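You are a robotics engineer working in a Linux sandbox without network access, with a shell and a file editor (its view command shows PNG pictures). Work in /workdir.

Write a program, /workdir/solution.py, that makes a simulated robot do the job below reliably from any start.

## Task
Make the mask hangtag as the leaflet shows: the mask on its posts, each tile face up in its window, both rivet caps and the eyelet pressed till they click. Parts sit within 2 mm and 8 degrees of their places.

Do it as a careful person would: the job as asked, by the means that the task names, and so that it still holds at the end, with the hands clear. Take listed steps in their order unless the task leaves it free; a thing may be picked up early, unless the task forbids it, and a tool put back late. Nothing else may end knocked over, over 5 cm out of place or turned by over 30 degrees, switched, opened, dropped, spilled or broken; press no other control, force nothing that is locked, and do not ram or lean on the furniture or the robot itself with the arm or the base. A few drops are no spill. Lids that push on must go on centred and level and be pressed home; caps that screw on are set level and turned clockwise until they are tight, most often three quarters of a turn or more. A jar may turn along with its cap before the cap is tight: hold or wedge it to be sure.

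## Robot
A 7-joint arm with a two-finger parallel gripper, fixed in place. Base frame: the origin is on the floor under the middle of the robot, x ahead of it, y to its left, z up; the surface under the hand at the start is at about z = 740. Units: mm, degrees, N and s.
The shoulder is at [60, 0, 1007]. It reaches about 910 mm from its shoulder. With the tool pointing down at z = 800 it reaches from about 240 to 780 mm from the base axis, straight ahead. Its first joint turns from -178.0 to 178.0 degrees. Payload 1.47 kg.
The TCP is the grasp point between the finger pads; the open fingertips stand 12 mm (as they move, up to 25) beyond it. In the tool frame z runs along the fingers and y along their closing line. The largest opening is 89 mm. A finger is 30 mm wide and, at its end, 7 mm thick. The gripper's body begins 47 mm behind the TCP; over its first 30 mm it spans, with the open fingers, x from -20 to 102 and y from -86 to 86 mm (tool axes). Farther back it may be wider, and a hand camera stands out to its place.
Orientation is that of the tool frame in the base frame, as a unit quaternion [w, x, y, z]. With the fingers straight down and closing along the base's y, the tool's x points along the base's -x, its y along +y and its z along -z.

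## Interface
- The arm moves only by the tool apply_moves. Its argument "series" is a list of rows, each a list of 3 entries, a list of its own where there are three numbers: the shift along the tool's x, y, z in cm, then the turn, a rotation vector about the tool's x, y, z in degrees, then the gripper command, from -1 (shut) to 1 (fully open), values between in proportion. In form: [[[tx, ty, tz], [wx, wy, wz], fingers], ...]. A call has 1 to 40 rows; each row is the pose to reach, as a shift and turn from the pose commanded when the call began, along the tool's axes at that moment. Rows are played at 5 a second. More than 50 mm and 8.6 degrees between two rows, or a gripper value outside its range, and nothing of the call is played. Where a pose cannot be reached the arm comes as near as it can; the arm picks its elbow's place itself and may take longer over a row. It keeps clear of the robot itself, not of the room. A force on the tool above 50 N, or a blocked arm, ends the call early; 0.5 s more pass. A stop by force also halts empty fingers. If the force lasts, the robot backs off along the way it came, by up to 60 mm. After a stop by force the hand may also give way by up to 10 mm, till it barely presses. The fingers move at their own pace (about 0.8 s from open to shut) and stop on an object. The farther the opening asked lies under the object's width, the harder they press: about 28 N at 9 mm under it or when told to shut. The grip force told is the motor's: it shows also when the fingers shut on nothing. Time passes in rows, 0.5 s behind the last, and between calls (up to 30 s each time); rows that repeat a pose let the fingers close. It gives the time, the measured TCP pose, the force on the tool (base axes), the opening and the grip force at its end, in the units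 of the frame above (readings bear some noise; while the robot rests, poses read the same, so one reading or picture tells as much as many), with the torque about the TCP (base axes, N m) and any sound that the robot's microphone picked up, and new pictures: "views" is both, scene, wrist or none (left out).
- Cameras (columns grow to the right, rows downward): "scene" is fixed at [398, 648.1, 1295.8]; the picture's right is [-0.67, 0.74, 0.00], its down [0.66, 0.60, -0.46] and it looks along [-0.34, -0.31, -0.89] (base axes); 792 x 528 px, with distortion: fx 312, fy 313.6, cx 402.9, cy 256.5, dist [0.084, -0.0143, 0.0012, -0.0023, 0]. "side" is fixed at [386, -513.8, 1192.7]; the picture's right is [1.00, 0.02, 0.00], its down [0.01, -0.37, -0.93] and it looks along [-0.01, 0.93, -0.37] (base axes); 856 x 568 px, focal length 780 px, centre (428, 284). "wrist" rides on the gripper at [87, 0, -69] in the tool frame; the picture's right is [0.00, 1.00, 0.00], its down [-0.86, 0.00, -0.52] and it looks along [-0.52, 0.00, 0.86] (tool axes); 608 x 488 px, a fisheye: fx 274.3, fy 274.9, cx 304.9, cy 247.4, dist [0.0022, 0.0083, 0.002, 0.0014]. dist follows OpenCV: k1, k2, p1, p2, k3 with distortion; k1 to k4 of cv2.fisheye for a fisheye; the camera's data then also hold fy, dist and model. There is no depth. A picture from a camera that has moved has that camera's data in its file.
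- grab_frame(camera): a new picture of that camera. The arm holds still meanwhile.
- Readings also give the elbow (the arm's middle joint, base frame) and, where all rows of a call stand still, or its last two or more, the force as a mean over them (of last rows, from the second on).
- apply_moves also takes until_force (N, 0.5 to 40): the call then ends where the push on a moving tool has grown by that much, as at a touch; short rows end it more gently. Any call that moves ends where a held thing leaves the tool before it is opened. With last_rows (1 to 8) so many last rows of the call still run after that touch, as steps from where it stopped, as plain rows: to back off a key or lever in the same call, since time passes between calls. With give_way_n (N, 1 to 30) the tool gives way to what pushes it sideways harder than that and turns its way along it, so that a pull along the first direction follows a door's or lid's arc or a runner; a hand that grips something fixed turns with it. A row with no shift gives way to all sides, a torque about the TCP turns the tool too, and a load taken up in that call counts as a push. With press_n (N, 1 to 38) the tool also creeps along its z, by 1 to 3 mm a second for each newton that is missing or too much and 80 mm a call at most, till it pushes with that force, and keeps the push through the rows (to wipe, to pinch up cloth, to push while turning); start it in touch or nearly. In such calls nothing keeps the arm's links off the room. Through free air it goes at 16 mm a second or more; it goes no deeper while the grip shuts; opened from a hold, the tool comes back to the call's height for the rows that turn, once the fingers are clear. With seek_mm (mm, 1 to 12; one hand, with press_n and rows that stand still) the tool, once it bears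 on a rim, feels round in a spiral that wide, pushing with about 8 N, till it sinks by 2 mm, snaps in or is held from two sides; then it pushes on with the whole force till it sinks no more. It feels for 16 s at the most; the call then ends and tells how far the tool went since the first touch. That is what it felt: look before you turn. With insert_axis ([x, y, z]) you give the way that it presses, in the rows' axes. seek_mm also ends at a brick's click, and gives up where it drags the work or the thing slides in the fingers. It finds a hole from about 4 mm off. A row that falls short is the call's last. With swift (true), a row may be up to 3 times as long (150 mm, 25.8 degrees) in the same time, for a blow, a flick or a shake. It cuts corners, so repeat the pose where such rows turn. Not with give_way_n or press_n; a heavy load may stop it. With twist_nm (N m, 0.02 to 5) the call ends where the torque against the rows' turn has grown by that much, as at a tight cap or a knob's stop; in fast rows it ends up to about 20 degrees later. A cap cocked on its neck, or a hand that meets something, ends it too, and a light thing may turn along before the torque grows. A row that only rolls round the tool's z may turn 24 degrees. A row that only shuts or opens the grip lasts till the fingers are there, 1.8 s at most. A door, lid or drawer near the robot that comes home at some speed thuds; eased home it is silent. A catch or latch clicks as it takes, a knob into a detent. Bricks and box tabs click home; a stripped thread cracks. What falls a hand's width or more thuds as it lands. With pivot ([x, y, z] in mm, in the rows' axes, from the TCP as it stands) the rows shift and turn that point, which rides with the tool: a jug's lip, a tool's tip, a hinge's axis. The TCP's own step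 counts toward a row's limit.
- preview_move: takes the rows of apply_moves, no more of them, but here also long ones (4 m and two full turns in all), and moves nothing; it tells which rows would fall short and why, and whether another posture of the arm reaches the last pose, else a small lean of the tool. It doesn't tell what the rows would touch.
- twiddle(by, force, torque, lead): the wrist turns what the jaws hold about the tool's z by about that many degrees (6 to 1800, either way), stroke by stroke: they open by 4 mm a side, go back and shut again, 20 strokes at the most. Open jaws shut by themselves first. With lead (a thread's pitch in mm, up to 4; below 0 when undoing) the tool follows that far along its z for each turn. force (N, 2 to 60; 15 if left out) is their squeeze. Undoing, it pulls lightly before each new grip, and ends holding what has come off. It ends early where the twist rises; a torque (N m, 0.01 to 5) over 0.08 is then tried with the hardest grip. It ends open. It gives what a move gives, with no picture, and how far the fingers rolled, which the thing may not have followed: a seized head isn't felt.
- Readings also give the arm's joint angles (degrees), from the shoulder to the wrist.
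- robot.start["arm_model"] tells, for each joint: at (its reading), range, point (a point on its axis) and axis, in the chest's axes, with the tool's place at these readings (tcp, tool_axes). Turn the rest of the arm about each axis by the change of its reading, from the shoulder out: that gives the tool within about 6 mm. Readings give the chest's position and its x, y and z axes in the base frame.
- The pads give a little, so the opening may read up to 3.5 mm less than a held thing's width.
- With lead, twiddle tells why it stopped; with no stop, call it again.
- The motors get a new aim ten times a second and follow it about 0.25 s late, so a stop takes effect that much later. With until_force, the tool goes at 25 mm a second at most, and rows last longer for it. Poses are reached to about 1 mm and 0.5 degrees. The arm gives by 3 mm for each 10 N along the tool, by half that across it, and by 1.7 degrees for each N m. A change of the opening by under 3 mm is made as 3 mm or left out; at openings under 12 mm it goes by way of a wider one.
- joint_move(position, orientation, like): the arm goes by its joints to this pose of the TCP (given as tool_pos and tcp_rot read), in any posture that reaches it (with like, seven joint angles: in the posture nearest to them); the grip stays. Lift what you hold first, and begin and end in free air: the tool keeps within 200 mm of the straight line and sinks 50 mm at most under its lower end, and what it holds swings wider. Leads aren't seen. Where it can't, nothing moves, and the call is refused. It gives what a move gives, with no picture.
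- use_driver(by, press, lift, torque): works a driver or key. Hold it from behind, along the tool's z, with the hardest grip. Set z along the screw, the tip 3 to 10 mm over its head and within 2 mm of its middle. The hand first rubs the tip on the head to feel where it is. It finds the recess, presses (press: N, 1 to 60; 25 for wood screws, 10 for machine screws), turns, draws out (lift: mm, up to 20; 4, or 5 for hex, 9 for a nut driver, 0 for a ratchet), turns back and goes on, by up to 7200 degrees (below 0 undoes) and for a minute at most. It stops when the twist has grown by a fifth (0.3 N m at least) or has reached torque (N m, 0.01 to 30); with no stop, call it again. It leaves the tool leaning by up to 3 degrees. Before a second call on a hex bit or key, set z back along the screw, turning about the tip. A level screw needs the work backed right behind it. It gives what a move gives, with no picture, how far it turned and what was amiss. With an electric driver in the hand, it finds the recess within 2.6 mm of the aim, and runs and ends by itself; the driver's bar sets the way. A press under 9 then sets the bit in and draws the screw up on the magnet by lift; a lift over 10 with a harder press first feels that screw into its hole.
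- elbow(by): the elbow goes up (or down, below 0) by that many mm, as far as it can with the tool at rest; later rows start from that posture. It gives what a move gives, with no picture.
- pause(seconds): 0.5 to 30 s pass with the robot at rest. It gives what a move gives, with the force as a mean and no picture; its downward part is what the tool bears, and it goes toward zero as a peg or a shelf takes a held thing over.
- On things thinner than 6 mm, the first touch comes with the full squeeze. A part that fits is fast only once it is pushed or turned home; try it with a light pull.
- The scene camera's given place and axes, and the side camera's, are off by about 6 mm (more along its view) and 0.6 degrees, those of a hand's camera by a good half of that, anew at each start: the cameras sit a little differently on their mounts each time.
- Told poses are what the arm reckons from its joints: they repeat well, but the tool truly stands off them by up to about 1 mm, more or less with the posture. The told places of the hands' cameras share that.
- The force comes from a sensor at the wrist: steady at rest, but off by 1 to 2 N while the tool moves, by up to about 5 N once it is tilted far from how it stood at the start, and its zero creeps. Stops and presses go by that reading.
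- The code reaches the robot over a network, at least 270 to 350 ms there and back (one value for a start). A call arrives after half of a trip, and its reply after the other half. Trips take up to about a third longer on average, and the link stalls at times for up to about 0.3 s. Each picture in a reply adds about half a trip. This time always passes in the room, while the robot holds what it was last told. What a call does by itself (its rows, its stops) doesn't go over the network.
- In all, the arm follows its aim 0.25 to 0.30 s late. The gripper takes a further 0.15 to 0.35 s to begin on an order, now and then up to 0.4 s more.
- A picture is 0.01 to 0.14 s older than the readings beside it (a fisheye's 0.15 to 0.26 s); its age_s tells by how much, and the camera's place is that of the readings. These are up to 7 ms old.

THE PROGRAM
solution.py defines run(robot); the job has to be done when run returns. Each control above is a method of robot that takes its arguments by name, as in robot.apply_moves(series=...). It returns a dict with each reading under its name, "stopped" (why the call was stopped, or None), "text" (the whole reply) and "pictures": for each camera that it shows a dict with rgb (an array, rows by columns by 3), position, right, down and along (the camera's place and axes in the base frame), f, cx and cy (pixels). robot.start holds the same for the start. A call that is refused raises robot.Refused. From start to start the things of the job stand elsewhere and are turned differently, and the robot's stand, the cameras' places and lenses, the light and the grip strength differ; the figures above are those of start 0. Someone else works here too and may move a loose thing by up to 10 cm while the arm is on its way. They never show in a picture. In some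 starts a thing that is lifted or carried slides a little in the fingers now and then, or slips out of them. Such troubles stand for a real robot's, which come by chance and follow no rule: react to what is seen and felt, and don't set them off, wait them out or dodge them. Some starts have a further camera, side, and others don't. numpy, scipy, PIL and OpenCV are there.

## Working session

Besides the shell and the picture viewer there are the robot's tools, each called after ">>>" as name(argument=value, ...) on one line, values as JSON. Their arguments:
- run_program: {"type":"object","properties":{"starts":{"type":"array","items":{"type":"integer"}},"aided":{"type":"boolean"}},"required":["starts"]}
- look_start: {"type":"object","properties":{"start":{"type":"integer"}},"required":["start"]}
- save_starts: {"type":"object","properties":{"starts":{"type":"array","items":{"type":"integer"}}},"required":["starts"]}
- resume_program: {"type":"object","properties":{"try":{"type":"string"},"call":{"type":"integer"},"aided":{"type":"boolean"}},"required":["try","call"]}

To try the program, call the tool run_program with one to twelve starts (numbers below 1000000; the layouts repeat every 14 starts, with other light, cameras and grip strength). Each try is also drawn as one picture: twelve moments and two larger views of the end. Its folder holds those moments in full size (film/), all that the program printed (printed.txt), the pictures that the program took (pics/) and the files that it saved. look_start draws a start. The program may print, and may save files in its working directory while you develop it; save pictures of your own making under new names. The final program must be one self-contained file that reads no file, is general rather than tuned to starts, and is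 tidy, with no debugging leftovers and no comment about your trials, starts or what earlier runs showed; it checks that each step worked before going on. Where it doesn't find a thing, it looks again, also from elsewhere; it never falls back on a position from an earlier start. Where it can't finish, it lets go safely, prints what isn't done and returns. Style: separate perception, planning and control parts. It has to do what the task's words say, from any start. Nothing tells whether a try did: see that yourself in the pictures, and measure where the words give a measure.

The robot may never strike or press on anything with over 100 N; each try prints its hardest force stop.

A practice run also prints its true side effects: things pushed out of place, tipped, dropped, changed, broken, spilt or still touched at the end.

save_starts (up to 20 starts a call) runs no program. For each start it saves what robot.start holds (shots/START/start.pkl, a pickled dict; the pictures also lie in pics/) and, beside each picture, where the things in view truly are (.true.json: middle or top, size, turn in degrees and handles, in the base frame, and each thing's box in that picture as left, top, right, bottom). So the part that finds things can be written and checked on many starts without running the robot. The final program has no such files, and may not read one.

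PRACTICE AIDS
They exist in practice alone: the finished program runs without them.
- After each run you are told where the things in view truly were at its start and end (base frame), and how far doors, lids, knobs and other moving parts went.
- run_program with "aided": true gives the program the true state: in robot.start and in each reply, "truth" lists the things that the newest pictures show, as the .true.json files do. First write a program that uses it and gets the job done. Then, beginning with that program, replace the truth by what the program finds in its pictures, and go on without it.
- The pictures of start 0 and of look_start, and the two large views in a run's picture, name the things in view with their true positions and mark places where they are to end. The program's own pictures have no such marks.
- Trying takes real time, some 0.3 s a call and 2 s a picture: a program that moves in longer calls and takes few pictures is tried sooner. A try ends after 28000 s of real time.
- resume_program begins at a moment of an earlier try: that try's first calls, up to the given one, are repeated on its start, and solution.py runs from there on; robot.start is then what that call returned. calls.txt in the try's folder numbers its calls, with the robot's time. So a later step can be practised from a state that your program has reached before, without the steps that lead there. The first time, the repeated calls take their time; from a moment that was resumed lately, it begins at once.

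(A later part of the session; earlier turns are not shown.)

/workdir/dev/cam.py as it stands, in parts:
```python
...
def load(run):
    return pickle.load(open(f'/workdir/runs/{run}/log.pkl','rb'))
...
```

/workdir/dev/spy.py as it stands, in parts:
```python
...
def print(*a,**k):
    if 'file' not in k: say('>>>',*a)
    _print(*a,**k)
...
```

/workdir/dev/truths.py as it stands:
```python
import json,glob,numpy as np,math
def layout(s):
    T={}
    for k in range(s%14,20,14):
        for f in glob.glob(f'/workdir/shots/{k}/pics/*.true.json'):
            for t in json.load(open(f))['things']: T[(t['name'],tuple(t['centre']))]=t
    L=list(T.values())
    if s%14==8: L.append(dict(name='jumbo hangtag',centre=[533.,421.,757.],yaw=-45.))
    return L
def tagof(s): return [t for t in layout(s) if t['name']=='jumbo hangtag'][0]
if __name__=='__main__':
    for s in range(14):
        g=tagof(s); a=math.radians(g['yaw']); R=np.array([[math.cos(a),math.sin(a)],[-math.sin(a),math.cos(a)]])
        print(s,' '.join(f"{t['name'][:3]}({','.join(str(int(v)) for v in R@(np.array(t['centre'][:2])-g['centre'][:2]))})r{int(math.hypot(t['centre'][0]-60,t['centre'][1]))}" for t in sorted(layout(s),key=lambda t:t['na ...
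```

```bash
cd /workdir && sed -n 1,330p src/2_perception.py
```

```text
# =============================================================================
# Perception
# =============================================================================

class View:
    """A picture of the fisheye wrist camera, placed in the base frame."""

    def __init__(self, picture, tool, opening, mount_error):
        self.picture, self.tool, self.opening = picture, tool, opening
        self.rgb = np.asarray(picture["rgb"], np.float32)
        self.grey = 20 * np.sqrt(cv2.cvtColor(self.rgb, cv2.COLOR_RGB2GRAY) + 4)
        left, _, right = np.linalg.svd(np.array([picture[key] for key in ("right", "down", "along")], float).T)
        self.told = Pose(np.array(picture["position"], float), left @ right)
        self.camera = self.told @ mount_error
        self.focal = np.array([picture["f"], picture.get("fy", picture["f"])], float)
        self.centre = np.array([picture["cx"], picture["cy"]], float)
        self.bend = np.r_[1.0, np.asarray(picture["dist"], float)]
        self.clear = np.zeros(self.grey.shape, np.uint8)
        cv2.circle(self.clear, tuple(int(v) for v in self.centre), int(1.09 * self.focal[0]), 1, -1)
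        self.clear[:4], self.clear[-4:] = 0, 0
        self._hide_hand()

    def _hide_hand(self):
        tip, inner = tip_reach(self.opening), self.opening / 2
        for side in (-1, 1):
            for half, near, far, low, high in ((16.5, -1.5, 10, tip + 1.5, tip - 48), (20, 2, 24, tip - 26, -60),
                                               (20, 10, 60, tip - 42, -60)):
                self._mark(self.tool.place([(x, side * (inner + y), z) for x in (-half, half)
                                            for y in (near, far) for z in (low, high)]), False)
        self.clear[int(self.centre[1] + 0.65 * self.focal[1]):] = 0

    def _mark(self, corners, seen):
        cv2.fillConvexPoly(self.clear, cv2.convexHull(self.project(corners).round().astype(np.int32)), int(seen))

    def marked(self, bodies, seen):
        """A copy in which these convex bodies, given by their corners, count as seen or as hidden."""
        view = copy.copy(self)
        view.clear = self.clear.copy()
        for corners in bodies:
            view._mark(corners, seen)
        return view

    def sees(self, pixels):
        return self.sample(self.clear, pixels[None], cv2.INTER_NEAREST)[0] > 0

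    def project(self, points, camera=None):
        local = (camera or self.camera).local(points)
        aside = np.hypot(local[..., 0], local[..., 1]) + 1e-9
        angle = np.arctan2(aside, local[..., 2])
        scale = angle * np.polynomial.polynomial.polyval(angle ** 2, self.bend) / aside
        return self.centre + self.focal * local[..., :2] * scale[..., None]

    def along_sight(self, point, z):
        """Where the line of sight through a point meets the height z."""
        sight = point - self.camera.pos
        return self.camera.pos + sight * (z - self.camera.pos[2]) / sight[2]

    def facing(self, pose):
        """The cosine of the angle under which a frame's upper side is seen."""
        return float(unit(self.camera.pos - pose.pos) @ pose.axes[:, 2])

    def blur_at(self, point):
        """The size of a pixel there, in mm."""
        return float(np.linalg.norm(point - self.camera.pos)) / self.focal[0]

    @staticmethod
    def sample(image, pixels, method=cv2.INTER_CUBIC):
        return cv2.remap(image, pixels.astype(np.float32), None, method)

    def detail(self, size):
        """The relative brightness against the surroundings within that many pixels."""
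        logs = 2 * np.log(self.grey)
        return logs - cv2.GaussianBlur(logs, (0, 0), size)

    def plan_view(self, image, frame, half, step):
        """The image laid onto a square round a frame's origin (columns x, rows y), and where it is clear."""
        ticks = np.arange(-half, half + 1) * step
        x, y = np.meshgrid(ticks, ticks)
        pixels = self.project(frame.place(np.dstack([x, y, 0 * x])))
        return self.sample(image, pixels, cv2.INTER_LINEAR), self.sample(self.clear, pixels, cv2.INTER_NEAREST) > 0


@dataclass(frozen=True, eq=False)
class Trace:
    """Points of a model, each with the pixel where its edge or line is seen and the normal there."""
    view: View
    points: np.ndarray
    pixels: np.ndarray
    normals: np.ndarray
    sought: int

    def misses(self, pose, camera=None):
        return ((self.view.project(pose.place(self.points), camera) - self.pixels) * self.normals).sum(axis=1)


def trace_across(view, image, points, pixels, normals, kinds, reach):
    """Seek edges and lines within reach (pixels) across where they are expected."""
    step, margin = 0.25, 12
    offsets = np.arange(-round(reach / step) - margin, round(reach / step) + margin + 1) * step
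    beside = normals[:, None, ::-1] * [1, -1]
    across = pixels[:, None] + offsets[None, :, None] * normals[:, None]
    profile = sum(view.sample(image, across + shift * beside) for shift in (-0.7, 0.0, 0.7)) / 3
    slope = gaussian_filter1d(profile, 0.6 / step, axis=1, order=1) / step
    dip = gaussian_filter1d(profile, 0.8 / step, axis=1, order=2, truncate=6) / step ** 2
    response = np.choose(kinds[:, None], (slope, dip, -dip))
    best = response[:, margin:-margin].argmax(axis=1) + margin
    before, peak, after = (response[np.arange(len(best)), best + k] for k in (-1, 0, 1))
    found = offsets[best] + step * np.clip((after - before) / (2 * (2 * peak - before - after) + 1e-9), -1, 1)
    visible = view.sees(pixels)
    good = visible & (peak > 1.5) & (peak > before) & (peak > after)
    return Trace(view, points[good], (pixels + found[:, None] * normals)[good], normals[good], int(visible.sum()))


def trace_marks(view, marks, pose, reach):
    pixels = view.project(pose.place(marks.points))
    along = unit(view.project(pose.place(marks.points + 0.2 * marks.tangents)) - pixels)
    return trace_across(view, view.grey, marks.points, pixels, along[:, ::-1] * [-1, 1], marks.kinds, reach)


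def pallor(view, part, within, around):
    """An image in which a part is darker than its ground, lit or shaded, given pixels within and around it."""
    own, ground = (view.sample(view.rgb, pixels[None])[0] for pixels in (within, around))
    if part.rings:
        ratio = np.clip(np.median(ground[:, 0] / np.maximum(ground[:, 2], 1)), 1.0, 2.2)
        return ratio * view.rgb[..., 2] - view.rgb[..., 0]
    if part is OVAL:
        return -view.grey
    own, ground = np.median(own, axis=0), unit(np.median(ground, axis=0))
    return view.rgb @ (1.5 * unit((own @ ground) * ground - own)).astype(np.float32)


def trace_silhouette(view, part, pose, reach):
    """Trace the outline of a part by its colour."""
    corners = part.hull
    if not part.rings:
        corners[corners[:, 2] == 0, :2] *= 1 - TILE_TAPER / np.ptp(part.outline, axis=0)
    pixels = view.project(pose.place(corners))
    rim = closed(cv2.convexHull(pixels.astype(np.float32), returnPoints=False))[:, 0]
    run = np.r_[0, np.cumsum(np.linalg.norm(np.diff(pixels[rim], axis=0), axis=1))]
    stops = np.linspace(0.3, run[-1] - 0.3, 48 if part.rings else 64, endpoint=False)
    behind, points, ahead = (np.array([np.interp(stops + shift, run, axis) for axis in corners[rim].T]).T
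                             for shift in (-0.3, 0.0, 0.3))
    pixels = view.project(pose.place(points))
    normals = unit(view.project(pose.place(ahead)) - view.project(pose.place(behind)))[:, ::-1] * [1, -1]
    image = pallor(view, part, pixels - 5 * normals, pixels + 5 * normals)
    return trace_across(view, image, points, pixels, normals, np.full(len(points), EDGE), reach)


def trace_part(view, part, pose, reach):
    """Trace a part that stands face up."""
    return ([trace_silhouette(view, part, pose, reach)] if part.rings else []) + (
        [trace_marks(view, FACE_MARKS[part], pose, reach)] if part.lines else [])


def settle(misses, start, spread, scatter, mean=0.0):
    """Robust least squares for numbers that lie within about spread of mean."""
    values, probe = np.array(start, float), 1e-3
    for _ in range(5):
        miss = misses(values)
        slopes = np.array([misses(values + probe * axis) - miss for axis in np.eye(len(values))]).T / probe
        weighted = slopes.T / (scatter ** 2 + miss ** 2)
        values -= np.linalg.solve(weighted @ slopes + np.diag(spread ** -2.0),
                                  weighted @ miss + (values - mean) * spread ** -2.0)
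    return values


@dataclass(frozen=True, eq=False)
class Fit:
    """A measured pose, the number of model points that agree with it and their share of those in sight."""
    pose: Pose
    count: int
    share: float


def fit_pose(tracer, guess, spread, reaches=(3.0, 2.0, 1.5), views=()):
    """Refine a pose. tracer(pose, reach) gives traces; spread is how far the guess may be off.

    Where the traces come from several views, each of these may be off by a part of a pixel as a whole.
    """
    def misses(values):
        pose, slips = guess.nudged(values[:6]), dict(zip(views, values[6:].reshape(-1, 2)))
        return np.concatenate([trace.misses(pose) + trace.normals @ slips.get(trace.view, (0, 0)) for trace in traces])

    spread = np.r_[spread, [0.2] * (2 * len(views))]
    values = np.zeros(len(spread))
    for reach in reaches:
        traces = tracer(guess.nudged(values[:6]), reach)
        values = settle(misses, values, spread, 0.25 * reach)
    count = int((np.abs(misses(values)) < 0.5).sum())
    return Fit(guess.nudged(values[:6]), count, count / max(1, sum(trace.sought for trace in traces)))


def draw(shapes, half_size, step, blur, ground):
    """A template in plan view, from (shade, curve, line width or 0 to fill)."""
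    fine = 4
    half = np.ceil(np.asarray(half_size) / step).astype(int)
    canvas = np.full(tuple((2 * half[::-1] + 1) * fine), ground, np.float32)
    for shade, curve, width in shapes:
        corners = [(((curve / step + half + 0.5) * fine - 0.5) * 16).round().astype(np.int32)]
        if width:
            cv2.polylines(canvas, corners, False, shade, max(1, round(width / step * fine)), shift=4)
        else:
            cv2.fillPoly(canvas, corners, shade, shift=4)
    small = cv2.resize(canvas, tuple(int(v) for v in 2 * half + 1), interpolation=cv2.INTER_AREA)
    return cv2.GaussianBlur(small, (0, 0), max(0.4, blur / step))


def match(view, image, template, step, frame, radius, yaws):
    """The best fit of a template in a frame's plane, within radius of its origin: its score and its pose."""
    corner = np.array(template.shape[::-1]) // 2
    slack = math.ceil(radius / step)
    half = int(np.linalg.norm(corner + slack)) + 1
    plan, clear = view.plan_view(image, frame, half, step)
    if clear.mean() < 0.3:
        return 0.0, frame
    plan[~clear] = plan[clear].mean()
    best = (-1.0, None)
    for yaw in yaws:
        axes = turn(UP * yaw)[:2, :2]
        turned = cv2.warpAffine(plan, np.c_[axes, half - axes @ (corner + slack)],
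                                tuple(int(v) for v in 2 * (corner + slack) + 1),
                                flags=cv2.INTER_LINEAR | cv2.WARP_INVERSE_MAP)
        _, score, _, spot = cv2.minMaxLoc(cv2.matchTemplate(turned, template, cv2.TM_CCOEFF_NORMED))
        if score > best[0]:
            best = (score, frame @ Pose.flat(np.r_[axes @ (np.array(spot) - slack) * step, 0], yaw))
    return best


def best_of(matches):
    return max(matches, key=lambda pair: pair[0], default=(0.0, None))


def peaks(score, spacing, floor, most):
    """The highest local maxima of a plan, as (column, row)."""
    top = (score >= cv2.dilate(score, np.ones((spacing, spacing), np.uint8))) & (score > floor)
    rows, columns = np.nonzero(top)
    return np.c_[columns, rows][np.argsort(-score[rows, columns])[:most]]


def spot_tag(view, z):
    """Roughly where the tag lies in a picture taken from afar, or None."""
    step, half = 5.0, 140
    below = np.r_[view.camera.pos[:2], z]
    plan, clear = view.plan_view(np.log(cv2.blur(view.rgb, (3, 3)) + 8), Pose.flat(below), half, step)
    blueness = plan[..., 2] - plan[..., 0]
    blueness = np.where(clear, blueness - np.median(blueness[clear]), 0).astype(np.float32)
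    shapes = ([(0.0, JIG_OUTLINE, 0), (1.0, TAG_OUTLINE, 0)] + [(0.0, shape, 0) for shape in TAG_CUTOUTS]
              + [(0.55, np.array([(-55, 35), (0, 65), (0, 105), (-40, 105), (-55, 90)]), 0)])
    template = draw(shapes, (83, 133), 2.5, 2.5, 0.6)
    blue = np.sqrt(view.rgb[..., 2])
    spots = peaks(cv2.GaussianBlur(np.maximum(blueness, 0), (0, 0), 8), 21, 0.05, 5)
    score, pose = best_of(match(view, blue, template, 2.5, Pose.flat(below + np.r_[(spot - half) * step, 0]), 60,
                                range(0, 360, 4)) for spot in spots)
    return pose if score > 0.5 else None


def measure_tag(view, guess, rough=False):
    """The tag's pose as this picture shows it, or None."""
    if rough:
        shapes = [(0.0, shape, 0) for shape in TAG_CUTOUTS + TAG_DIAMONDS] + [(0.0, s, 1.8) for s in TAG_STROKES]
        template = draw(shapes, (54, 104), 1.0, 0.8, 1.0)
        _, guess = best_of(match(view, view.grey, template, 1.0, Pose.flat(guess.pos + UP * rise, guess.yaw), 40,
                                 range(-8, 9)) for rise in range(-24, 25, 4))
    fit = fit_pose(lambda pose, reach: [trace_marks(view, TAG_MARKS, pose, reach)], guess,
                   (3, 3, 5, 0.5, 0.5, 2) if rough else (2, 2, 1, 0.15, 0.15, 0.5),
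                   (6, 4, 2.5, 1.5) if rough else (4, 2.5, 1.5))
    return fit.pose if fit.count > 100 and fit.share > 0.55 else None


def calibrate(views, seen):
    """The camera's error of mounting and the tag's level pose, from the tag as seen at several headings.

    The tag's height is left as the camera sees it: only a touch can tell it from the camera's own.
    """
    traces = [trace_marks(view, TAG_MARKS, pose, 1.5) for view, pose in zip(views, seen)]
    start = Pose.flat(np.mean([pose.pos for pose in seen], axis=0), seen[0].yaw)
    unmoved = Pose.flat((0, 0, 0))

    def unpack(values):
        return unmoved.nudged(values[:6]), start.nudged(np.r_[values[6:9], 0, 0, values[9]])

    def misses(values):
        mount, tag = unpack(values)
        return np.concatenate([trace.misses(tag, (trace.view.told @ mount).nudged(slip))
                               for trace, slip in zip(traces, values[10:].reshape(-1, 6))])

    spread = np.r_[[4] * 3, [0.5] * 3, [20] * 4, [0.4, 0.4, 0.4, 0.04, 0.04, 0.06] * len(views)]
    values = np.zeros(len(spread))
    for scatter in (4.0, 0.5):
        values = settle(misses, values, spread, scatter)
    return unpack(values)


def warmth(view, point):
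    """An image in which brass and copper, also in glare, stand out from the ground round a point."""
    ring = view.project(point + lift(ellipse(50, 50)))
    colours = view.sample(view.rgb, ring[None], cv2.INTER_LINEAR)[0][view.sees(ring)]
    if not len(colours):
        return np.zeros_like(view.grey)
    red, blue = view.rgb[..., 0], view.rgb[..., 2]
    excess = red - np.clip(np.median(colours[:, 0] / np.maximum(colours[:, 2], 1)), 1.0, 2.2) * blue
    glare = (red - 1.15 * np.percentile(colours[:, 0], 85)) * (red > 1.15 * blue)
    return np.clip(np.maximum(excess, glare * 1.5) / (red + 20), 0, 0.3).astype(np.float32)


def match_part(view, part, guess, radius, swing=180.0):
    """The best fit of a part's look within radius and swing of a guess, at its tilt: the score and the pose."""
    step = 0.7 if part is MASK else 0.4
    blur = 0.7 * view.blur_at(guess.pos)
    rise = Pose.flat(UP * (np.mean([z for _, z in part.rings[:2]]) if part.rings else part.height))
    frame, swing = guess @ rise, min(swing, part.period / 2)
    if part.rings:
        shadow = frame.local([view.along_sight(point, frame.pos[2]) for point in guess.place(part.hull)])
        shadow = cv2.convexHull(shadow[:, :2].astype(np.float32))[:, 0]
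        template, image = draw([(1.0, shadow, 0)], [part.radius + 6] * 2, step, blur, 0.0), warmth(view, frame.pos)
    else:
        if part is MASK:
            shapes = [(0.0, part.outline, 0)] + [(1.0, line, 1.3) for _, line in part.lines]
            template = draw(shapes, (20, 36), step, blur, 0.4)
        else:
            shapes = [(0.0, line, 1.1) for _, line in part.lines] + [(0.0, part.outline * 0.14, 0)]
            template = draw(shapes, np.abs(part.outline).max(axis=0) * 0.88, step, blur, 1.0)
        template -= cv2.GaussianBlur(template, (0, 0), 1.5 / step)
        image = np.clip(view.detail(max(1.2, 1.5 / view.blur_at(guess.pos))), -0.4, 0.4)
    yaws = np.linspace(-swing, swing, int(swing / (1.5 if part is MASK else 3)) + 1)
    score, pose = match(view, image, template, step, frame, radius, yaws)
    return score, pose @ rise.inverse()
```

```bash
cd /workdir && sed -n 330,640p src/2_perception.py
```

```text
def fit_part(view, part, guess, shift=2.0, rise=0.3, tilt=0.3):
    """Refine a part's pose; the numbers tell how far the guess may be off."""
    spread = (shift, shift, rise, tilt, tilt, 5.0 if part.period else 0.01)
    return fit_pose(lambda pose, reach: trace_part(view, part, pose, reach), guess, spread,
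                    (3.0, 2.0, 1.5) if part.rings else (2.0, 1.5, 1.5))


def tints(rgb):
    """Colours without their brightness: the log ratios of red to green and of green to blue."""
    logs = np.log(rgb + 8)
    return logs[..., :2] - logs[..., 1:]


def tint_at(view, points):
    """The tints at those of the points that are in sight."""
    pixels = view.project(points)
    return tints(view.sample(view.rgb, pixels[None], cv2.INTER_LINEAR)[0][view.sees(pixels)])


def spot_colours(view, kinds, z, ground):
    """Places at about the height z that have the colour of a kind of part, as (part, point)."""
    step, half = 2.0, 120
    below = np.r_[view.camera.pos[:2], z]
    smooth = cv2.GaussianBlur(view.rgb, (0, 0), 1.0)
    detail = np.abs(view.detail(2.0))
    plan, clear = view.plan_view(np.dstack([tints(smooth) - ground, cv2.GaussianBlur(detail, (0, 0), 1.5)])
                                 .astype(np.float32), Pose.flat(below), half, step)
    weight = clear * np.minimum(1.0, 2 * np.linalg.norm(plan[..., :2], axis=-1) + 6 * plan[..., 2])
    for part in kinds:
        likeness = weight * np.exp(-((plan[..., :2] - part.tint) ** 2).sum(axis=-1)
                                   / (2 * (0.24 if part is EYELET else 0.17) ** 2))
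        if part in (MASK, OVAL):
            likeness *= np.minimum(1.0, 12 * plan[..., 2])
        size = part.radius / step / 2.5
        blob = cv2.GaussianBlur(likeness, (0, 0), size) - cv2.GaussianBlur(likeness, (0, 0), 3 * size)
        for spot in peaks(blob, 11, 0.12, 5):
            yield part, below + np.r_[(spot - half) * step, 0]


@dataclass(frozen=True, eq=False)
class Sighting:
    part: Part
    pose: Pose
    score: float


def recognise(view, part, guess, radius, swing=180.0):
    """A part that lies face up near a guess, or None."""
    score, pose = match_part(view, part, guess, radius, swing)
    if score < (0.82 if part.rings else 0.5):
        return None
    fit = fit_part(view, part, pose, rise=2.0 if part is MASK else 0.3)
    if fit.count < 24 or fit.share < (0.4 if part.rings else 0.7):
        return None
    return Sighting(part, Pose.flat(fit.pose.pos, fit.pose.yaw), score)


def measure_held(view, part, expected):
    """The pose of the part between the fingers, or None if it does not sit about as expected."""
    view = view.marked([expected.place(1.6 * part.hull - 0.3 * part.height * UP)], True)
    guesses = [expected, match_part(view, part, expected, 6, 6)[1]]
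    fit = max((fit_part(view, part, guess) for guess in guesses), key=lambda found: found.count)
    free = fit_part(view, part, fit.pose, 3, 3, 5)  #DBG
    say('held', view.tool.local(fit.pose.pos) - view.tool.local(expected.pos), 'yaw %.1f' % wrap(fit.pose.yaw - expected.yaw), fit.count, '%.2f' % fit.share, 'free', view.tool.local(free.pose.pos) - view.tool.local(expected.pos), turn_vector(view.tool.axes.T @ free.pose.axes @ expected.axes.T @ view.tool.axes), free.count)  #DBG
    if fit.share < (0.35 if part.rings else 0.6) or np.linalg.norm(fit.pose.pos - expected.pos) > 4:
        return None
    return fit.pose


def likeness(view, part, ground):
    """An image of how well each pixel has a part's colour, at any depth of that colour."""
    tint, own = tints(cv2.GaussianBlur(view.rgb, (0, 0), 0.7)) - ground, np.array(part.tint, np.float32)
    depth = np.clip(tint @ own / (own @ own), 1.0, 1.6)
    like = np.exp(-((tint - depth[..., None] * own) ** 2).sum(axis=-1) / (2 * (0.06 if part is OVAL else 0.12) ** 2))
    return like * np.clip(4 * view.detail(25.0) + 0.4, 0, 1) if part is OVAL else like


def spot_patches(view, part, z, ground):
    """Places at about the height z with a patch of a part's colour and size, as (clearness, point)."""
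    step, half = 2.0, 120
    below = np.r_[view.camera.pos[:2], z]
    plan, clear = view.plan_view(likeness(view, part, ground), Pose.flat(below), half, step)
    ring = cv2.circle(np.zeros((41, 41), np.float32), (20, 20), round((1.3 * part.radius + 6) / step), 1.0, 2)
    score = cv2.GaussianBlur(plan * clear, (0, 0), 3 / step) - 1.5 * cv2.filter2D(plan, -1, ring / ring.sum())
    return [(score[spot[1], spot[0]], below + np.r_[(spot - half) * step, 0]) for spot in peaks(score, 13, 0.3, 8)]


def locate_colour(views, images, part, near):
    """The point round near at which all of the likeness images show a patch of the part's size."""
    ticks = np.arange(-16.0, 17.0)
    points = near + np.stack(np.meshgrid(ticks, ticks, ticks), axis=-1).reshape(len(ticks), -1, 3)
    score = 1.0
    for view, image in zip(views, images):
        size = 0.5 * part.radius / view.blur_at(near)
        patch = cv2.GaussianBlur(image, (0, 0), size) - 0.6 * cv2.GaussianBlur(image, (0, 0), 2.5 * size)
        score = score * np.maximum(view.sample(patch, view.project(points), cv2.INTER_LINEAR), 0.01)
    return points.reshape(-1, 3)[score.argmax()]


def leans(tilts, spacing):
    """Turns that tilt a level part by these angles, in directions about spacing degrees apart."""
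    return [turn(direction(way) * tilt) for tilt in tilts for way in np.linspace(
        0, 360, max(1, round(360 * math.sin(math.radians(tilt)) / spacing)), endpoint=False)]


def guess_by_outline(views, part, near, ground):
    """Poses of many different tilts in which a part covers the patch of its colour best."""
    images = [likeness(view, part, ground) for view in views]
    centre = locate_colour(views, images, part, near)
    attitudes = np.array([lean @ turn(UP * yaw) for lean in leans(range(0, 181, 15), 15)
                          for yaw in range(0, part.period or 1, 15)])
    corners = centre + (part.hull - part.middle) @ attitudes.transpose(0, 2, 1)
    cover = np.zeros(len(attitudes))
    for view, image in zip(views, images):
        middle = view.project(centre)
        patch = cv2.getRectSubPix(image, (101, 101), tuple(middle)) - 0.35
        for k, pixels in enumerate(((view.project(corners) - middle + 50) * 16).astype(np.int32)):
            cover[k] += (patch * cv2.fillConvexPoly(0 * patch, cv2.convexHull(pixels), 1.0, shift=4)).sum()
    chosen = []
    for axes in attitudes[np.argsort(-cover)]:
        if len(chosen) < (40 if part.rings else 24) and all(axes[:, 2] @ other[:, 2] < 0.9 for other in chosen):
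            chosen.append(axes)
    return [fit_pose(lambda pose, reach: [trace_silhouette(view, part, pose, reach) for view in views],
                     Pose(centre - axes @ part.middle, axes), (3, 3, 3, 10, 10, 10), (5, 3, 2)).pose for axes in chosen]


def match_face(view, part, near):
    """Matches of a part's printed face round a point, at all the tilts at which it can lean or stand."""
    guesses = [Pose(near - axes @ part.middle, axes)
               for axes in leans((0, 15, 30) if part is MASK else (0, 15, 30, 45, 90), 15)]
    return [match_part(view, part, guess, 20 if part is MASK else 12) for guess in guesses if view.facing(guess) > 0.3]


def guess_by_face(views, part, near):
    """Poses in which a part's printed face fits one picture best, at the depth at which it fits the others."""
    matches = [(score, pose, view) for view in views for score, pose in match_face(view, part, near)]
    guesses = []
    for _, pose, seen_in in sorted(matches, key=lambda found: -found[0])[:8]:
        sight = unit(pose.pos - seen_in.camera.pos)
        guesses.append(max((pose.shifted(sight * depth) for depth in np.arange(-18, 19, 1.5)), key=lambda guess: sum(
            match_part(view, part, guess, 0.4, 0)[0] for view in views if view.facing(guess) > 0.3)))
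    return guesses


def study(views, part, near, ground):
    """A part that lies in any way round a point, from pictures taken all round it, or None."""
    def tracer(pose, reach):
        traces = [] if part is MASK else [trace_silhouette(view, part, pose, reach) for view in views]
        for view in views:
            marks = (FACE_MARKS if view.facing(pose) > 0 else BACK_MARKS).get(part)
            if marks and (abs(view.facing(pose)) > 0.3 or part is MASK):
                traces.append(trace_marks(view, marks, pose, min(reach, 2.0)))
        return traces

    def merit(fit):
        return fit.count * (1 - 0.3 / max(fit.share, 0.01))

    guesses = ([] if part.rings else guess_by_face(views, part, near)) + (
        [] if part is MASK else guess_by_outline(views, part, near, ground))
    fit = max((fit_pose(tracer, guess, (3, 3, 3, 15, 15, 15), views=views) for guess in guesses), key=merit)
    say('study', part.name, fit.pose.place(part.middle), 'tilt %.0f count %d share %.2f merit %d' % (fit.pose.tilt, fit.count, fit.share, merit(fit)))  #DBG
    if merit(fit) < 5 * len(views):
        return None
    if fit.pose.tilt < (12 if part is CAP else 3):
        return Sighting(part, Pose.flat(fit.pose.place(part.middle) - part.middle, fit.pose.yaw), fit.share)
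    return Sighting(part, fit.pose, fit.share)


def top_points(outline, frame):
    """Points that cover a level convex face."""
    rim = closed(outline)
    rim = np.vstack([np.linspace(start, end, math.ceil(np.linalg.norm(end - start) / 2.5), endpoint=False)
                     for start, end in zip(rim[:-1], rim[1:])])
    scales = np.linspace(1, 0, math.ceil(np.linalg.norm(outline, axis=1).max() / 5), endpoint=False)
    return frame.place(lift(np.vstack([rim * scale for scale in scales])))


class Bench:
    """What is known of the work place: the tag, the loose parts and the steps that are done."""

    def __init__(self, tag, views):
        self.tag, self.table = tag, tag.pos[2] - TAG_OVER_TABLE
        around = tag.place(lift(ellipse(240, 300, 64), -TAG_OVER_TABLE))
        self.ground = np.median(np.vstack([tint_at(view, around) for view in views]), axis=0)
        self.loose, self.done, self.views = [], [], []
        self.rest = None        # where the raised rest is, on which the mask waits

    def seat(self, step):
        return self.tag @ step.seat

    def needed(self, part):
        return sum(step.part is part and step not in self.done for step in STEPS)

    def known(self, part):
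        return [seen for seen in self.loose if seen.part is part]

    def nearest(self, part, pose):
        return min(self.known(part), key=lambda seen: apart(seen.pose.pos, pose.pos), default=None)

    def floor(self, point):
        """The height of what a part lies on at this place."""
        local = self.tag.local(point)
        if inside(TAG_OUTLINE, local, 3):
            return self.table + TAG_OVER_TABLE
        return self.table + (JIG_OVER_TABLE if inside(JIG_OUTLINE, local) else 0)

    def forget(self, sighting):
        self.loose = [seen for seen in self.loose if seen is not sighting]

    def note(self, sighting):
        """Enter a loose part in place of what was known of it or of its spot."""
        self.loose = [seen for seen in self.loose if apart(seen.pose.pos, sighting.pose.pos) > 11
                      and (seen.part is not sighting.part or seen.part is CAP)] + [sighting]
        if sighting.part is MASK and sighting.pose.pos[2] > self.floor(sighting.pose.pos) + REST_OVER_TABLE / 2:
            self.rest = self.rest or Pose.flat(sighting.pose.pos - UP * 7, self.tag.yaw)

    def finish(self, step):
        self.done.append(step)
        self.loose = [seen for seen in self.loose if self.needed(seen.part)]

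    def observe(self, view, but=None):
        """Enter the loose parts that a picture shows face up, but for one kind."""
        self.views = self.views[-29:] + [view]
        found, kinds = [], [kind for kind in KINDS if self.needed(kind) and kind is not but]
        for part, point in spot_colours(view, kinds, self.table + 8, self.ground):
            if not self._is_at_hand(view, point) or any(apart(point, seen.pose.pos) < seen.part.radius
                                                        for seen in found):
                continue
            sightings = [recognise(view, part, Pose.flat(foot), 20 if part is MASK else 7)
                         for foot in self._footings(view, part, point)]
            sighting = max(filter(None, sightings), key=lambda seen: seen.score, default=None)
            if sighting and all(apart(sighting.pose.pos, self.seat(step).pos) > 9 or step.part is MASK
                                for step in self.done):
                found.append(sighting)
        for sighting in sorted(found, key=lambda seen: seen.score):
            self.note(sighting)

    def suspects(self, view, part):
        """Places in a picture where a part may lie in any way and no other one is known, as (evidence, point)."""
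        others = [(seen.part, seen.pose) for seen in self.loose] + [(step.part, self.seat(step)) for step in self.done]
        others = [(other.radius, pose.pos + UP * 0.7 * other.height) for other, pose in others if other is not MASK]
        spots = [] if part is MASK else spot_patches(view, part, self.table + 8, self.ground)
        if part in (MASK, OVAL):
            spots += [(None, point) for _, point in spot_colours(view, [part], self.table + 8, self.ground)]
        for evidence, point in spots:
            if self._is_at_hand(view, point) and all(apart(view.along_sight(point, top[2]), top) > radius
                                                     for radius, top in others):
                foot = max(self._footings(view, part, point), key=lambda foot: foot[2], default=point - part.middle)
                evidence = evidence or 2 * best_of(match_face(view, part, foot + part.middle))[0] - 0.6
                say('suspect', foot + part.middle, '%.2f' % evidence)  #DBG
                yield evidence, foot + part.middle

    def _is_at_hand(self, view, point):
        """Whether a point lies in the work place, and near enough to the camera to be judged."""
        return np.linalg.norm(point - view.camera.pos) < 265 and inside(WORK_PLACE, self.tag.local(point))

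    def _footings(self, view, part, point):
        """Where a part may stand that is seen toward a point: on the table, on the jig or on the tag."""
        rise, levels = 0.7 * part.height, (0.0, JIG_OVER_TABLE, TAG_OVER_TABLE)
        feet = [view.along_sight(point, self.table + level + rise) - UP * rise for level in levels]
        return [foot for foot in feet if abs(self.floor(foot) - foot[2]) < 1 or (part is MASK and foot is feet[-1])]

    def update_tag(self, view, hiding=()):
        """Measure the tag anew, as it has a little play in its jig; tell whether that worked."""
        bodies = [self.seat(step).place(step.part.hull) for step in self.done] + list(hiding)
        pose = measure_tag(view.marked(bodies, False), self.tag)
        if pose is not None:
            self.tag = Pose.flat(pose.pos, pose.yaw)
        return pose is not None

    def is_seated(self, view, step):
        """Whether a picture shows the step's part in its seat. A click, not a picture, tells if it is pressed home."""
        part, seat = step.part, self.seat(step)
        freedom = (2.0, 0.3, 0.3) if step.clicks else (1.0, 1.0, 3.0)
        fits = [fit_part(view, part, guess, *freedom) for guess in (seat, match_part(view, part, seat, 6, 9)[1])]
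        fit = max(fits, key=lambda found: found.count)
        off = seat.inverse() @ fit.pose
        say('seated?', step.name, off.pos, 'yaw %.1f tilt %.1f' % (off.yaw, off.tilt), fit.count, '%.2f' % fit.share)  #DBG
        if step.clicks:
            return fit.count >= 18 and fit.share > 0.35 and np.linalg.norm(off.pos) < 3
        return (fit.count >= 18 and fit.share > 0.6 and np.linalg.norm(off.pos) < 1.7
                and off.tilt < 3.5 and abs(off.yaw) < 6)

    def is_bare(self, point, radius):
        """Whether a recent picture shows nothing but the table round a point."""
        disc = point + lift(np.vstack([ellipse(size, size) for size in np.linspace(10, 2 * radius, 6)]))
        for view in reversed(self.views):
            tint = tint_at(view, disc)
            if len(tint) == len(disc) and np.linalg.norm(point - view.camera.pos) < 300:
                return (np.linalg.norm(tint - self.ground, axis=1) < 0.13).mean() > 0.95
        return False

    def obstacles(self, but=None, jig=True):
        """Points on top of everything that fingertips must keep off."""
        faces = [(seen.part.outline, seen.pose.shifted(UP * seen.part.height)) for seen in self.loose
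                 if seen is not but]
        faces += [(step.part.outline, self.seat(step).shifted(UP * step.part.height)) for step in self.done]
        faces += [(ellipse(4, 4, 6), self.tag @ Pose.flat((*post, POST_HEIGHT))) for post in POSTS]
        if jig:
            faces += [(JIG_OUTLINE, self.tag.shifted(UP * (JIG_OVER_TABLE - TAG_OVER_TABLE))),
                      (FENCE_OUTLINE, self.tag)]
        if self.rest:
            faces.append((REST_OUTLINE, self.rest))
        return np.vstack([top_points(outline, frame) for outline, frame in faces])
```

```bash
cd /workdir && cat dev/spy.py dev/e8.py dev/summary.py dev/ed.py; ls; ls dev runs 2>/dev/null | head -100
```

```text
import pickle,time
np.set_printoptions(precision=1,suppress=True,linewidth=200)
class Spy:
    def __init__(s,robot): s.r=robot; s.start=robot.start; s.Refused=robot.Refused; s.log=[dict(robot.start,call='start',kw={})]; s.tag=''
    def __getattr__(s,name):
        f=getattr(s.r,name)
        def call(**kw):
            rep=f(**kw); d={k:v for k,v in rep.items() if k not in('scene','wrist','side')}; d.update(call=name,kw=kw,tag=s.tag); s.log.append(d)
            x=[l for l in rep['text'].split('\n') if l.startswith(('heard','out of','the tool went')) or l.startswith('stopped') and 'as much as was asked' not in l]
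            if x: say('   ',[l[:110] for l in x],rep['width'])
            return rep
        return call
    def save(s):
        for d in s.log:
            for k in('scene','wrist','side'): d.pop(k,None)
        pickle.dump(s.log,open('log.pkl','wb'))
SPY=[]
def say(*a):
    with open('notes.txt','a') as f: print(len(SPY[0].log)-1,*a,file=f)
_run=run
_print=print
def print(*a,**k):
    if 'file' not in k: say('>>>',*a)
    _print(*a,**k)
def run(robot):
    spy=Spy(robot); SPY.append(spy)
    try: (globals().get('work') or _run)(spy)
    finally: spy.save()
def true_held(arm,hold):
    e=arm.pose@hold.pose
    for t in arm.reply.get('truth',[]):
        if hold.part.name in t['name'] and apart(t['centre'],e.pos)<12:
            c=np.array(t['centre'],float)-UP*hold.part.height/2
            say('  true',arm.pose.local(c)-hold.pose.pos,'yaw %.0f'%wrap(t['yaw']-e.yaw,hold.part.period or 1),'tilt',t['tilt'],'w',arm.width)
def work(robot):
    arm=Arm(robot); w=Assembly(arm,set_up(arm)); b=w.bench; w.survey()
    rng=np.random.default_rng(int(abs(robot.start['joint angles'][0])*1000+robot.start['pictures']['wrist']['f']*100))
    ontag=ONTAG
    if ontag:
        for s in STEPS[:2]+STEPS[3:4]: w.carry_out(s)
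    def true(part,near):
        ts=[t for t in arm.reply.get('truth',[]) if part.name in t['name']]
        return min(ts,key=lambda t:apart(t['centre'],near),default=None)
    def looks(part,near,label):
        robot.tag=''
        w.travel(lookout(b,near,bearing_of(near)-180),FULL_OPENING); t=true(part,near)
        if t is None or t['centre'][2]<700: return None
        c=np.array(t['centre'],float); robot.tag='case %s|%s'%(part.name,label)
        rolls=(-105,0,105) if arm.stance.roll<0 else (105,0,-105)
        for r in rolls:
            w.travel(in_the_open(b,Stance.at(c,bearing_of(c)-180-r),b.table+CRUISE))
        robot.tag=''; t=true(part,c) or t; say(part.name,label,t['centre'],t['tilt']); return t
    def drop(spot,pitch,height,roll):
        h=bearing_of(spot)-180-roll
        s=Stance.at(spot+UP*(25*math.cos(math.radians(pitch))+15*abs(math.sin(math.radians(pitch)))+height),h,pitch)
        up=Stance.at(np.r_[spot[:2],b.table+80],h); arm.move(*route(b,arm.stance,up),step=30)
        arm.move(replace(up,pitch=pitch)); arm.move(s); arm.set_fingers(arm.width+14); arm.move(replace(up,pitch=pitch),up); return h
    for step in STEPS[1:]:
        part=step.part
        if step in b.done or not b.known(part): continue
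        try:
            seen=b.nearest(part,b.tag); b.forget(seen); obst=near_to(b.obstacles(),seen.pose)
            c,g=cheapest(best_pick(b,Grasp(part,grip,0,1.0),seen.pose,obst) for grip in rng.permutation(part.grips)[:1])
            if c==math.inf: continue
            s=g.stance(seen.pose); s=replace(s,pos=s.pos-direction(s.heading)*6)
            w.travel(s.raised(45),g.opening); arm.move(s); arm.grip(g.width)
            if ontag:
                spot=b.tag.place((rng.uniform(-65,65),rng.uniform(-115,40),0))
                drop(spot,rng.choice([0,-20,-40,-50]),18,rng.choice([-70,70])); t=looks(part,spot,'tag')
            else:
                spot=next(free_spots(b,part,b.tag.place((rng.choice([-230,230]),-110,0)))); roll=rng.choice([-75,75])
                h=drop(spot,-60,9,roll); t=looks(part,spot,'one')
                if t is None: continue
                c=np.array(t['centre'],float); c[2]=b.table
                s=Stance.at(c+UP*26.5-direction(h)*6,h); w.travel(s.raised(45),45.0); arm.move(s); arm.set_fingers(0.0)
                drop(spot,-62,rng.uniform(10,30),roll); t=looks(part,spot,'two')
            if t: b.loose.append(Sighting(part if part is not CAP else SQUARE,Pose.flat([*t['centre'][:2],t['centre'][2]-2]),0) if False else Sighting(replace(part,name='junk'),Pose.flat([*t['centre'][:2],t['centre'][2]-2]),0))
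        except Mishap as m: say(m); arm.load=0
import sys,glob,re
for d in sorted(glob.glob('/workdir/runs/%s_start*'%sys.argv[1]),key=lambda s:int(s.split('start')[-1])):
    t=open(d+'/notes.txt').read().split('\n')
    print(d.split('/')[-1],'seeks',sum(' seek ' in l for l in t),'searches',sum(' search ' in l for l in t),'shifts',sum('plan shift' in l for l in t),'|','; '.join(l.replace('>>> ','')[:70] for l in t if '>>>' in l or 'touched at' in l)[:600])
def edit(p,pairs):
    s=open(p).read()
    for a,b in pairs:
        if isinstance(a,tuple):
            i=s.index(a[0]); j=s.index(a[1],i) if a[1] else len(s); s=s[:i]+b+s[j:]
        else:
            assert s.count(a)==1,(p,a,s.count(a)); s=s.replace(a,b)
    open(p,'w').write(s)
__pycache__
build.sh
dev
pics
runs
shots
solution.py
src
src_old
start0
v
dev:
ba.py
base.py
cam.py
e1.py
e2.py
e3.py
e4.py
e5.py
e6.py
e7.py
e8.py
ed.py
f1.py
f2.py
f3.py
f4.py
f5.py
f6.py
f7.py
lib.py
spy.py
summary.py
t1.py
t10.py
t11.py
t12.py
t13.py
t2.py
t3.py
t4.py
t5.py
t6.py
t7.py
t8.py
t9.py
truths.py

runs:
002_start0
003_start0
004_start0
005_start0
006_start0
007_start1
007_start2
008_start10
008_start11
008_start12
008_start13
008_start14
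008_start3
008_start4
008_start5
008_start6
008_start7
008_start8
008_start9
009_start1
009_start10
010_start15
010_start17
010_start22
010_start23
010_start24
010_start27
011_start30
011_start31
011_start32
011_start33
011_start34
011_start35
011_start36
011_start37
011_start39
011_start40
012_start22
013_start22
014_start44
014_start46
014_start48
014_start53
015_start43
015_start47
015_start55
016_start100
016_start101
017_start101
```

```bash
cd /workdir && grep -n -E ">>>|plan|stopped|touched" runs/016_start101/notes.txt runs/017_start101/notes.txt 2>/dev/null | cut -c1-220 | head -40; cat runs/016_start101/printed.txt; cat dev/lib.py | head -70; cat dev/t6.py
```

```text
runs/017_start101/notes.txt:13:15 plan seat cost 0.3 grip 270 pitch 0 tip -1.0 spare 14.0 rolls 17 3 [388.4 613.5 754.9] [454.1 439.8 754.5]
runs/017_start101/notes.txt:19:26 plan seat cost 0.1 grip 180 pitch 0 tip 2.0 spare 14.0 rolls 76 33 [183.6 512.6 739.6] [474.3 459.9 758.6]
runs/017_start101/notes.txt:26:37 plan shift cost 16.5 grip 225 pitch -26 tip 1.5 spare 14.0 rolls 27 26 [299.6 758.  739.7] [264.8 618.6 740.1]
runs/017_start101/notes.txt:27:42 >>> lower rivet cap: the fingers closed to 0 mm, not to 12 mm
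runs/017_start101/notes.txt:28:43     ['stopped in row 3: the held thing left the tool; the commanded pose is now the measured one'] 0.0
runs/017_start101/notes.txt:29:43 >>> lower rivet cap: stopped in row 3: the held thing left the tool; the commanded pose is now the measured one
runs/017_start101/notes.txt:31:44 plan shift cost 16.5 grip 225 pitch -26 tip 1.5 spare 14.0 rolls 27 26 [302.7 760.2 739.5] [264.8 618.6 740.1]
runs/017_start101/notes.txt:32:48 >>> lower rivet cap: the fingers closed to 0 mm, not to 12 mm
runs/017_start101/notes.txt:34:50 plan shift cost 16.5 grip 225 pitch -26 tip 1.5 spare 14.0 rolls 27 26 [305.  762.7 739.5] [264.8 618.6 740.1]
runs/017_start101/notes.txt:35:54 >>> lower rivet cap: the fingers closed to 0 mm, not to 12 mm
runs/017_start101/notes.txt:36:55     ['stopped in row 3: the held thing left the tool; the commanded pose is now the measured one'] 0.0
runs/017_start101/notes.txt:37:55 >>> lower rivet cap: stopped in row 3: the held thing left the tool; the commanded pose is now the measured one
runs/017_start101/notes.txt:39:57 plan shift cost 16.5 grip 225 pitch -26 tip 1.5 spare 14.0 rolls 27 26 [307.1 765.  739.4] [264.8 618.6 740.1]
runs/017_start101/notes.txt:40:61 >>> lower rivet cap: the fingers closed to 0 mm, not to 12 mm
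runs/017_start101/notes.txt:41:62     ['stopped in row 3: the held thing left the tool; the commanded pose is now the measured one'] 0.0
runs/017_start101/notes.txt:42:62 >>> lower rivet cap: stopped in row 3: the held thing left the tool; the commanded pose is now the measured one
runs/017_start101/notes.txt:44:64 plan shift cost 16.5 grip 240 pitch -26 tip 1.5 spare 14.0 rolls 12 11 [309.2 768.8 739.5] [264.8 618.6 740.1]
runs/017_start101/notes.txt:45:72 plan seat cost 0.1 grip 180 pitch 0 tip 2.0 spare 14.0 rolls 71 33 [264.8 618.6 740.1] [430.3 416.7 758.9]
runs/017_start101/notes.txt:49:81     ['the tool went since the first touch: [-1.6, -1.8, -1.2]', 'heard: snap', 'stopped in row 2: it sank and bears again, or is held from two sides; the commanded pose is now the measur
runs/017_start101/notes.txt:52:83 plan seat cost 0.0 grip 150 pitch 0 tip 5.5 spare 14.0 rolls 66 73 [554.4 368.4 739.7] [562.4 469.6 750.9]
runs/017_start101/notes.txt:56:92     ['the tool went since the first touch: [-1.3, -1.6, -2.8]', 'stopped in row 2: it sank and bears again, or is held from two sides; the commanded pose is now the measured o'] 20.8
runs/017_start101/notes.txt:60:96 plan seat cost 0.1 grip 180 pitch 0 tip 5.5 spare 14.0 rolls -3 88 [503.6 282.9 739.8] [521.9 430.  751.9]
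runs/017_start101/notes.txt:66:107 plan seat cost 0.0 grip 180 pitch 0 tip 5.5 spare 14.0 rolls 24 -1 [585.6 337.5 739.7] [541.9 449.4 751.4]
runs/017_start101/notes.txt:72:118 plan seat cost 0.0 grip 120 pitch 0 tip 5.5 spare 14.0 rolls 24 27 [659.8 248.9 739.9] [462.4 370.6 751.5]
runs/017_start101/notes.txt:78:129 plan seat cost 0.3 grip 270 pitch 0 tip 5.5 spare 14.0 rolls -78 -1 [635.2 195.2 739.8] [482.4 390.4 750.9]
runs/017_start101/notes.txt:84:140 plan shift cost 14.0 grip 90 pitch -20 tip 1.5 spare 14.0 rolls 38 71 [762.8 302.1 739.7] [673.4 234.5 739.6]
runs/017_start101/notes.txt:85:148 plan seat cost 0.0 grip 90 pitch 0 tip 5.5 spare 14.0 rolls 70 -1 [673.4 234.5 739.6] [502.4 409.9 750.9]
runs/017_start101/notes.txt:91:162 plan seat cost 3.5 grip 180 pitch -6 tip 5.4 spare 14.0 rolls 72 -58 [269.  670.7 739.4] [561.1 517.  750.3]
runs/017_start101/notes.txt:95:170     ['the tool went since the first touch: [0.2, -0.4, -4.0]', 'stopped in row 2: it sank and bears again, or is held from two sides; the commanded pose is now the measured o'] 19.2
runs/017_start101/notes.txt:110:188 >>> The hangtag is complete.
lower rivet cap: the fingers closed to 0 mm, not to 12 mm
lower rivet cap: stopped in row 3: the held thing left the tool; the commanded pose is now the measured one
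lower rivet cap: the fingers closed to 0 mm, not to 12 mm
lower rivet cap: stopped in row 3: the held thing left the tool; the commanded pose is now the measured one
lower rivet cap: the fingers closed to 0 mm, not to 12 mm
The hangtag is complete.
import glob,pickle,sys,time
def say(*a): print(*a)
exec("".join(open(f).read() for f in sorted(glob.glob("/workdir/src/*.py"))))
from truths import layout,tagof
from cam import save,grid,load
np.set_printoptions(precision=2,suppress=True,linewidth=200)
I=Pose.flat((0,0,0))
def mkview(l,mount=I):
    q=l['tcp_rot']; return View(l['pictures']['wrist'],Pose(np.array(l['tool_pos'],float),Rotation.from_quat([*q[1:],q[0]]).as_matrix()),l['width'],mount)
def overlay(v,traces,pose,centre,half=40,f=5,gain=1.3):
    u,w=v.project(centre).astype(int); M=np.array([[f,0,(half-u+.5)*f-.5],[0,f,(half-w+.5)*f-.5]],float)
    im=cv2.warpAffine(np.clip(v.rgb*gain,0,255),M,(2*half*f,2*half*f),flags=cv2.INTER_CUBIC).clip(0,255).astype(np.uint8)
    for t in traces:
        for P,c in ((t.pixels,(0,255,0)),(v.project(pose.place(t.points)),(0,0,255))):
            for q in P@M[:,:2].T+M[:,2]: cv2.circle(im,(int(round(q[0])),int(round(q[1]))),1,c,-1)
    return im
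RUNS=['007_start1','007_start2']+['008_start%d'%k for k in range(4,15)]
NAMES={p.name:p for p in TILES+(CAP,EYELET)}; NAMES['chipboard mask']=MASK
def data(r,kinds=('survey','hover')):
    L=load(r); mp,ma,tp,ty=L[0]['cal']; m=Pose(mp,ma); tag=Pose.flat(tp,ty)
    T=[(NAMES[t['name']],Pose.flat([*t['centre'][:2],tp[2]-15+(14 if 'mask' in t['name'] else 0)],t['yaw'])) for t in L[0]['T'] if t['name'] in NAMES]
    V=[(l['tag'],mkview(l,m)) for l in L if l.get('tag','').split(' ')[0] in kinds and l['pictures']]
    return tag,T,V
def cases(prefixes):
    for pre in prefixes:
        for d in sorted(glob.glob('/workdir/runs/%s*'%pre)):
            r=d.split('/')[-1]; L=load(r); mp,ma,tp,ty=L[0]['cal']; m=Pose(mp,ma); tag=Pose.flat(tp,ty); cur=[]
            for k,l in enumerate(L+[{}]):
                if l.get('tag','').startswith('case'):
                    if l['pictures']: cur.append(l)
                elif cur:
                    name,label=cur[0]['tag'][5:].split('|'); part=[p for p in KINDS if p.name==name][0]
                    ts=[t for c in cur for t in c['truth'] if name in t['name']]
                    if ts and len(cur)==3:
                        t=min(ts,key=lambda t:apart(t['centre'],cur[-1]['tool_pos']))
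                        yield dict(run=r,call=k,part=part,label=label,truth=t,tag=tag,views=[mkview(c,m) for c in cur],all=cur[-1]['truth'])
                    cur=[]
def load_cases(f='/tmp/cases.pkl'):
    out=[]
    for c in pickle.load(open(f,'rb')):
        c['part']=[p for p in KINDS if p.name==c['part']][0]; c['tag']=Pose(*c['tag'])
        c['views']=[View(p,Pose(a,b),o,Pose(m,n)) for p,a,b,o,m,n in c['views']]; out.append(c)
    return out
def ground_of(c):
    L=load(c['run']); mp,ma,tp,ty=L[0]['cal']
    return Bench(c['tag'],[mkview(l,Pose(mp,ma)) for l in L[1:5] if l['pictures']]).ground
import sys; sys.path.insert(0,'dev')
from lib import *
for r in RUNS:
    tag,T,V=data(r,('survey',)); B=Bench(tag,[v for _,v in V]); t0=time.time()
    for _,v in V: B.observe(v)
    t1=time.time(); line=[]
    bad=[s.part.name for s in B.loose if not any(p is s.part and apart(P.pos,s.pose.pos)<5 for p,P in T)]
    for st in STEPS:
        s=B.nearest(st.part,B.tag)
        if s is None: line.append(st.name+' MISSING'); continue
        c=plan_carry(B,st,s)
        while c and not c.to_seat:
            line.append('[shift %s p%d r%d>%d c%.0f]'%(st.name[:6],c.grasp.pitch,c.grasp.stance(s.pose).roll,c.grasp.stance(c.goal).roll,c.cost)); B.forget(s); s=Sighting(st.part,c.goal,0); B.note(s); c=plan_carry(B,st,s)
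            if len(line)>20: break
        line.append('%s %.0f%s'%(st.name[:3],c.cost,' p%d r%d'%(c.grasp.pitch,c.grasp.stance(c.goal).roll) if c.grasp.pitch else '') if c else st.name+' NONE')
        B.forget(s); B.finish(st)
    print(r,bad,'%.1f %.1f'%(t1-t0,time.time()-t1),', '.join(line),flush=True)
```

```bash
cd /workdir && ls runs/016_start101; head -5 runs/016_start101/calls.txt | cut -c1-250; grep -n -i -E "stop|force" runs/016_start101/calls.txt | cut -c1-200 | head -20; sed -n 76,86p runs/017_start101/notes.txt | cut -c1-200
```

```text
calls.txt
film
film.png
pics
printed.txt
solution.py
1 4.4 s apply_moves
2 8.4 s apply_moves
3 12.7 s apply_moves
4 16.2 s apply_moves
5 19.8 s apply_moves
129 seated? triangular tile [-0.3 -0.3  0.6] yaw 0.4 tilt 0.9 60 1.00
129 ===== arched tile
129 plan seat cost 0.3 grip 270 pitch 0 tip 5.5 spare 14.0 rolls -78 -1 [635.2 195.2 739.8] [482.4 390.4 750.9]
134   true [ 2.6 -0.  -0. ] yaw -1 tilt 1 w 24.0
134 held [ 0.2  0.2 -0.2] yaw -1.3 55 1.00 free [ 0.3  0.3 -0.5] [-0.7 -0.7  1. ] 55
136 touch [-0.   0.2  0.2]
140 seated? arched tile [-0.   0.   0.2] yaw 0.0 tilt 0.1 55 1.00
140 ===== oblong tile
140 plan shift cost 14.0 grip 90 pitch -20 tip 1.5 spare 14.0 rolls 38 71 [762.8 302.1 739.7] [673.4 234.5 739.6]
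148 plan seat cost 0.0 grip 90 pitch 0 tip 5.5 spare 14.0 rolls 70 -1 [673.4 234.5 739.6] [502.4 409.9 750.9]
156   true [ 1.3 -0.1  0.2] yaw -1 tilt 1 w 25.9
```

```bash
cd /workdir && python3 - <<'E'
import pickle,numpy as np
L=pickle.load(open('runs/017_start101/log.pkl','rb'))
for k,l in enumerate(L):
    f=np.linalg.norm(l['wrist_force'])
    if f>22 or (l.get('stopped') and 'as much' not in l['stopped']): print(k,l.get('tag'),round(f,1),(l.get('stopped') or '')[:80],{a:b for a,b in l['kw'].items() if a not in('series','insert_axis','views')})
a=[float(x.split()[1]) for x in open('runs/016_start101/calls.txt')]; b=[float(x.split()[1]) for x in open('runs/017_start101/calls.txt')]
print(len(a),len(b)); 
da,db=np.diff(a),np.diff(b); n=min(len(da),len(db)); print([(i+2,round(da[i],1),round(db[i],1)) for i in range(n) if abs(da[i]-db[i])>1.2][:12])
E
```

```text
43 lower rivet cap 1.4 stopped in row 3: the held thing left the tool; the commanded pose is now the me {}
55 lower rivet cap 0.9 stopped in row 3: the held thing left the tool; the commanded pose is now the me {}
62 lower rivet cap 0.5 stopped in row 3: the held thing left the tool; the commanded pose is now the me {}
81 lower rivet cap 0.9 stopped in row 2: it sank and bears again, or is held from two sides; the comman {'press_n': 6.0, 'seek_mm': 3}
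92 round tile 1.8 stopped in row 2: it sank and bears again, or is held from two sides; the comman {'press_n': 6.0, 'seek_mm': 3}
170 eyelet 1.2 stopped in row 2: it sank and bears again, or is held from two sides; the comman {'press_n': 6.0, 'seek_mm': 3}
181 eyelet 32.9  {'press_n': 28.0}
181 188
[(50, np.float64(1.5), np.float64(3.4)), (52, np.float64(4.6), np.float64(2.6)), (62, np.float64(4.1), np.float64(1.2)), (63, np.float64(3.8), np.float64(1.5)), (65, np.float64(1.5), np.float64(4.0)), (69, np.float64(2.3), np.float64(4.2)), (70, np.float64(2.5), np.float64(3.8)), (71, np.float64(4.7), np.float64(2.3)), (78, np.float64(1.5), np.float64(4.8)), (81, np.float64(2.2), np.float64(7.5)), (83, np.float64(3.8), np.float64(1.5)), (86, np.float64(5.9), np.float64(2.6))]
```

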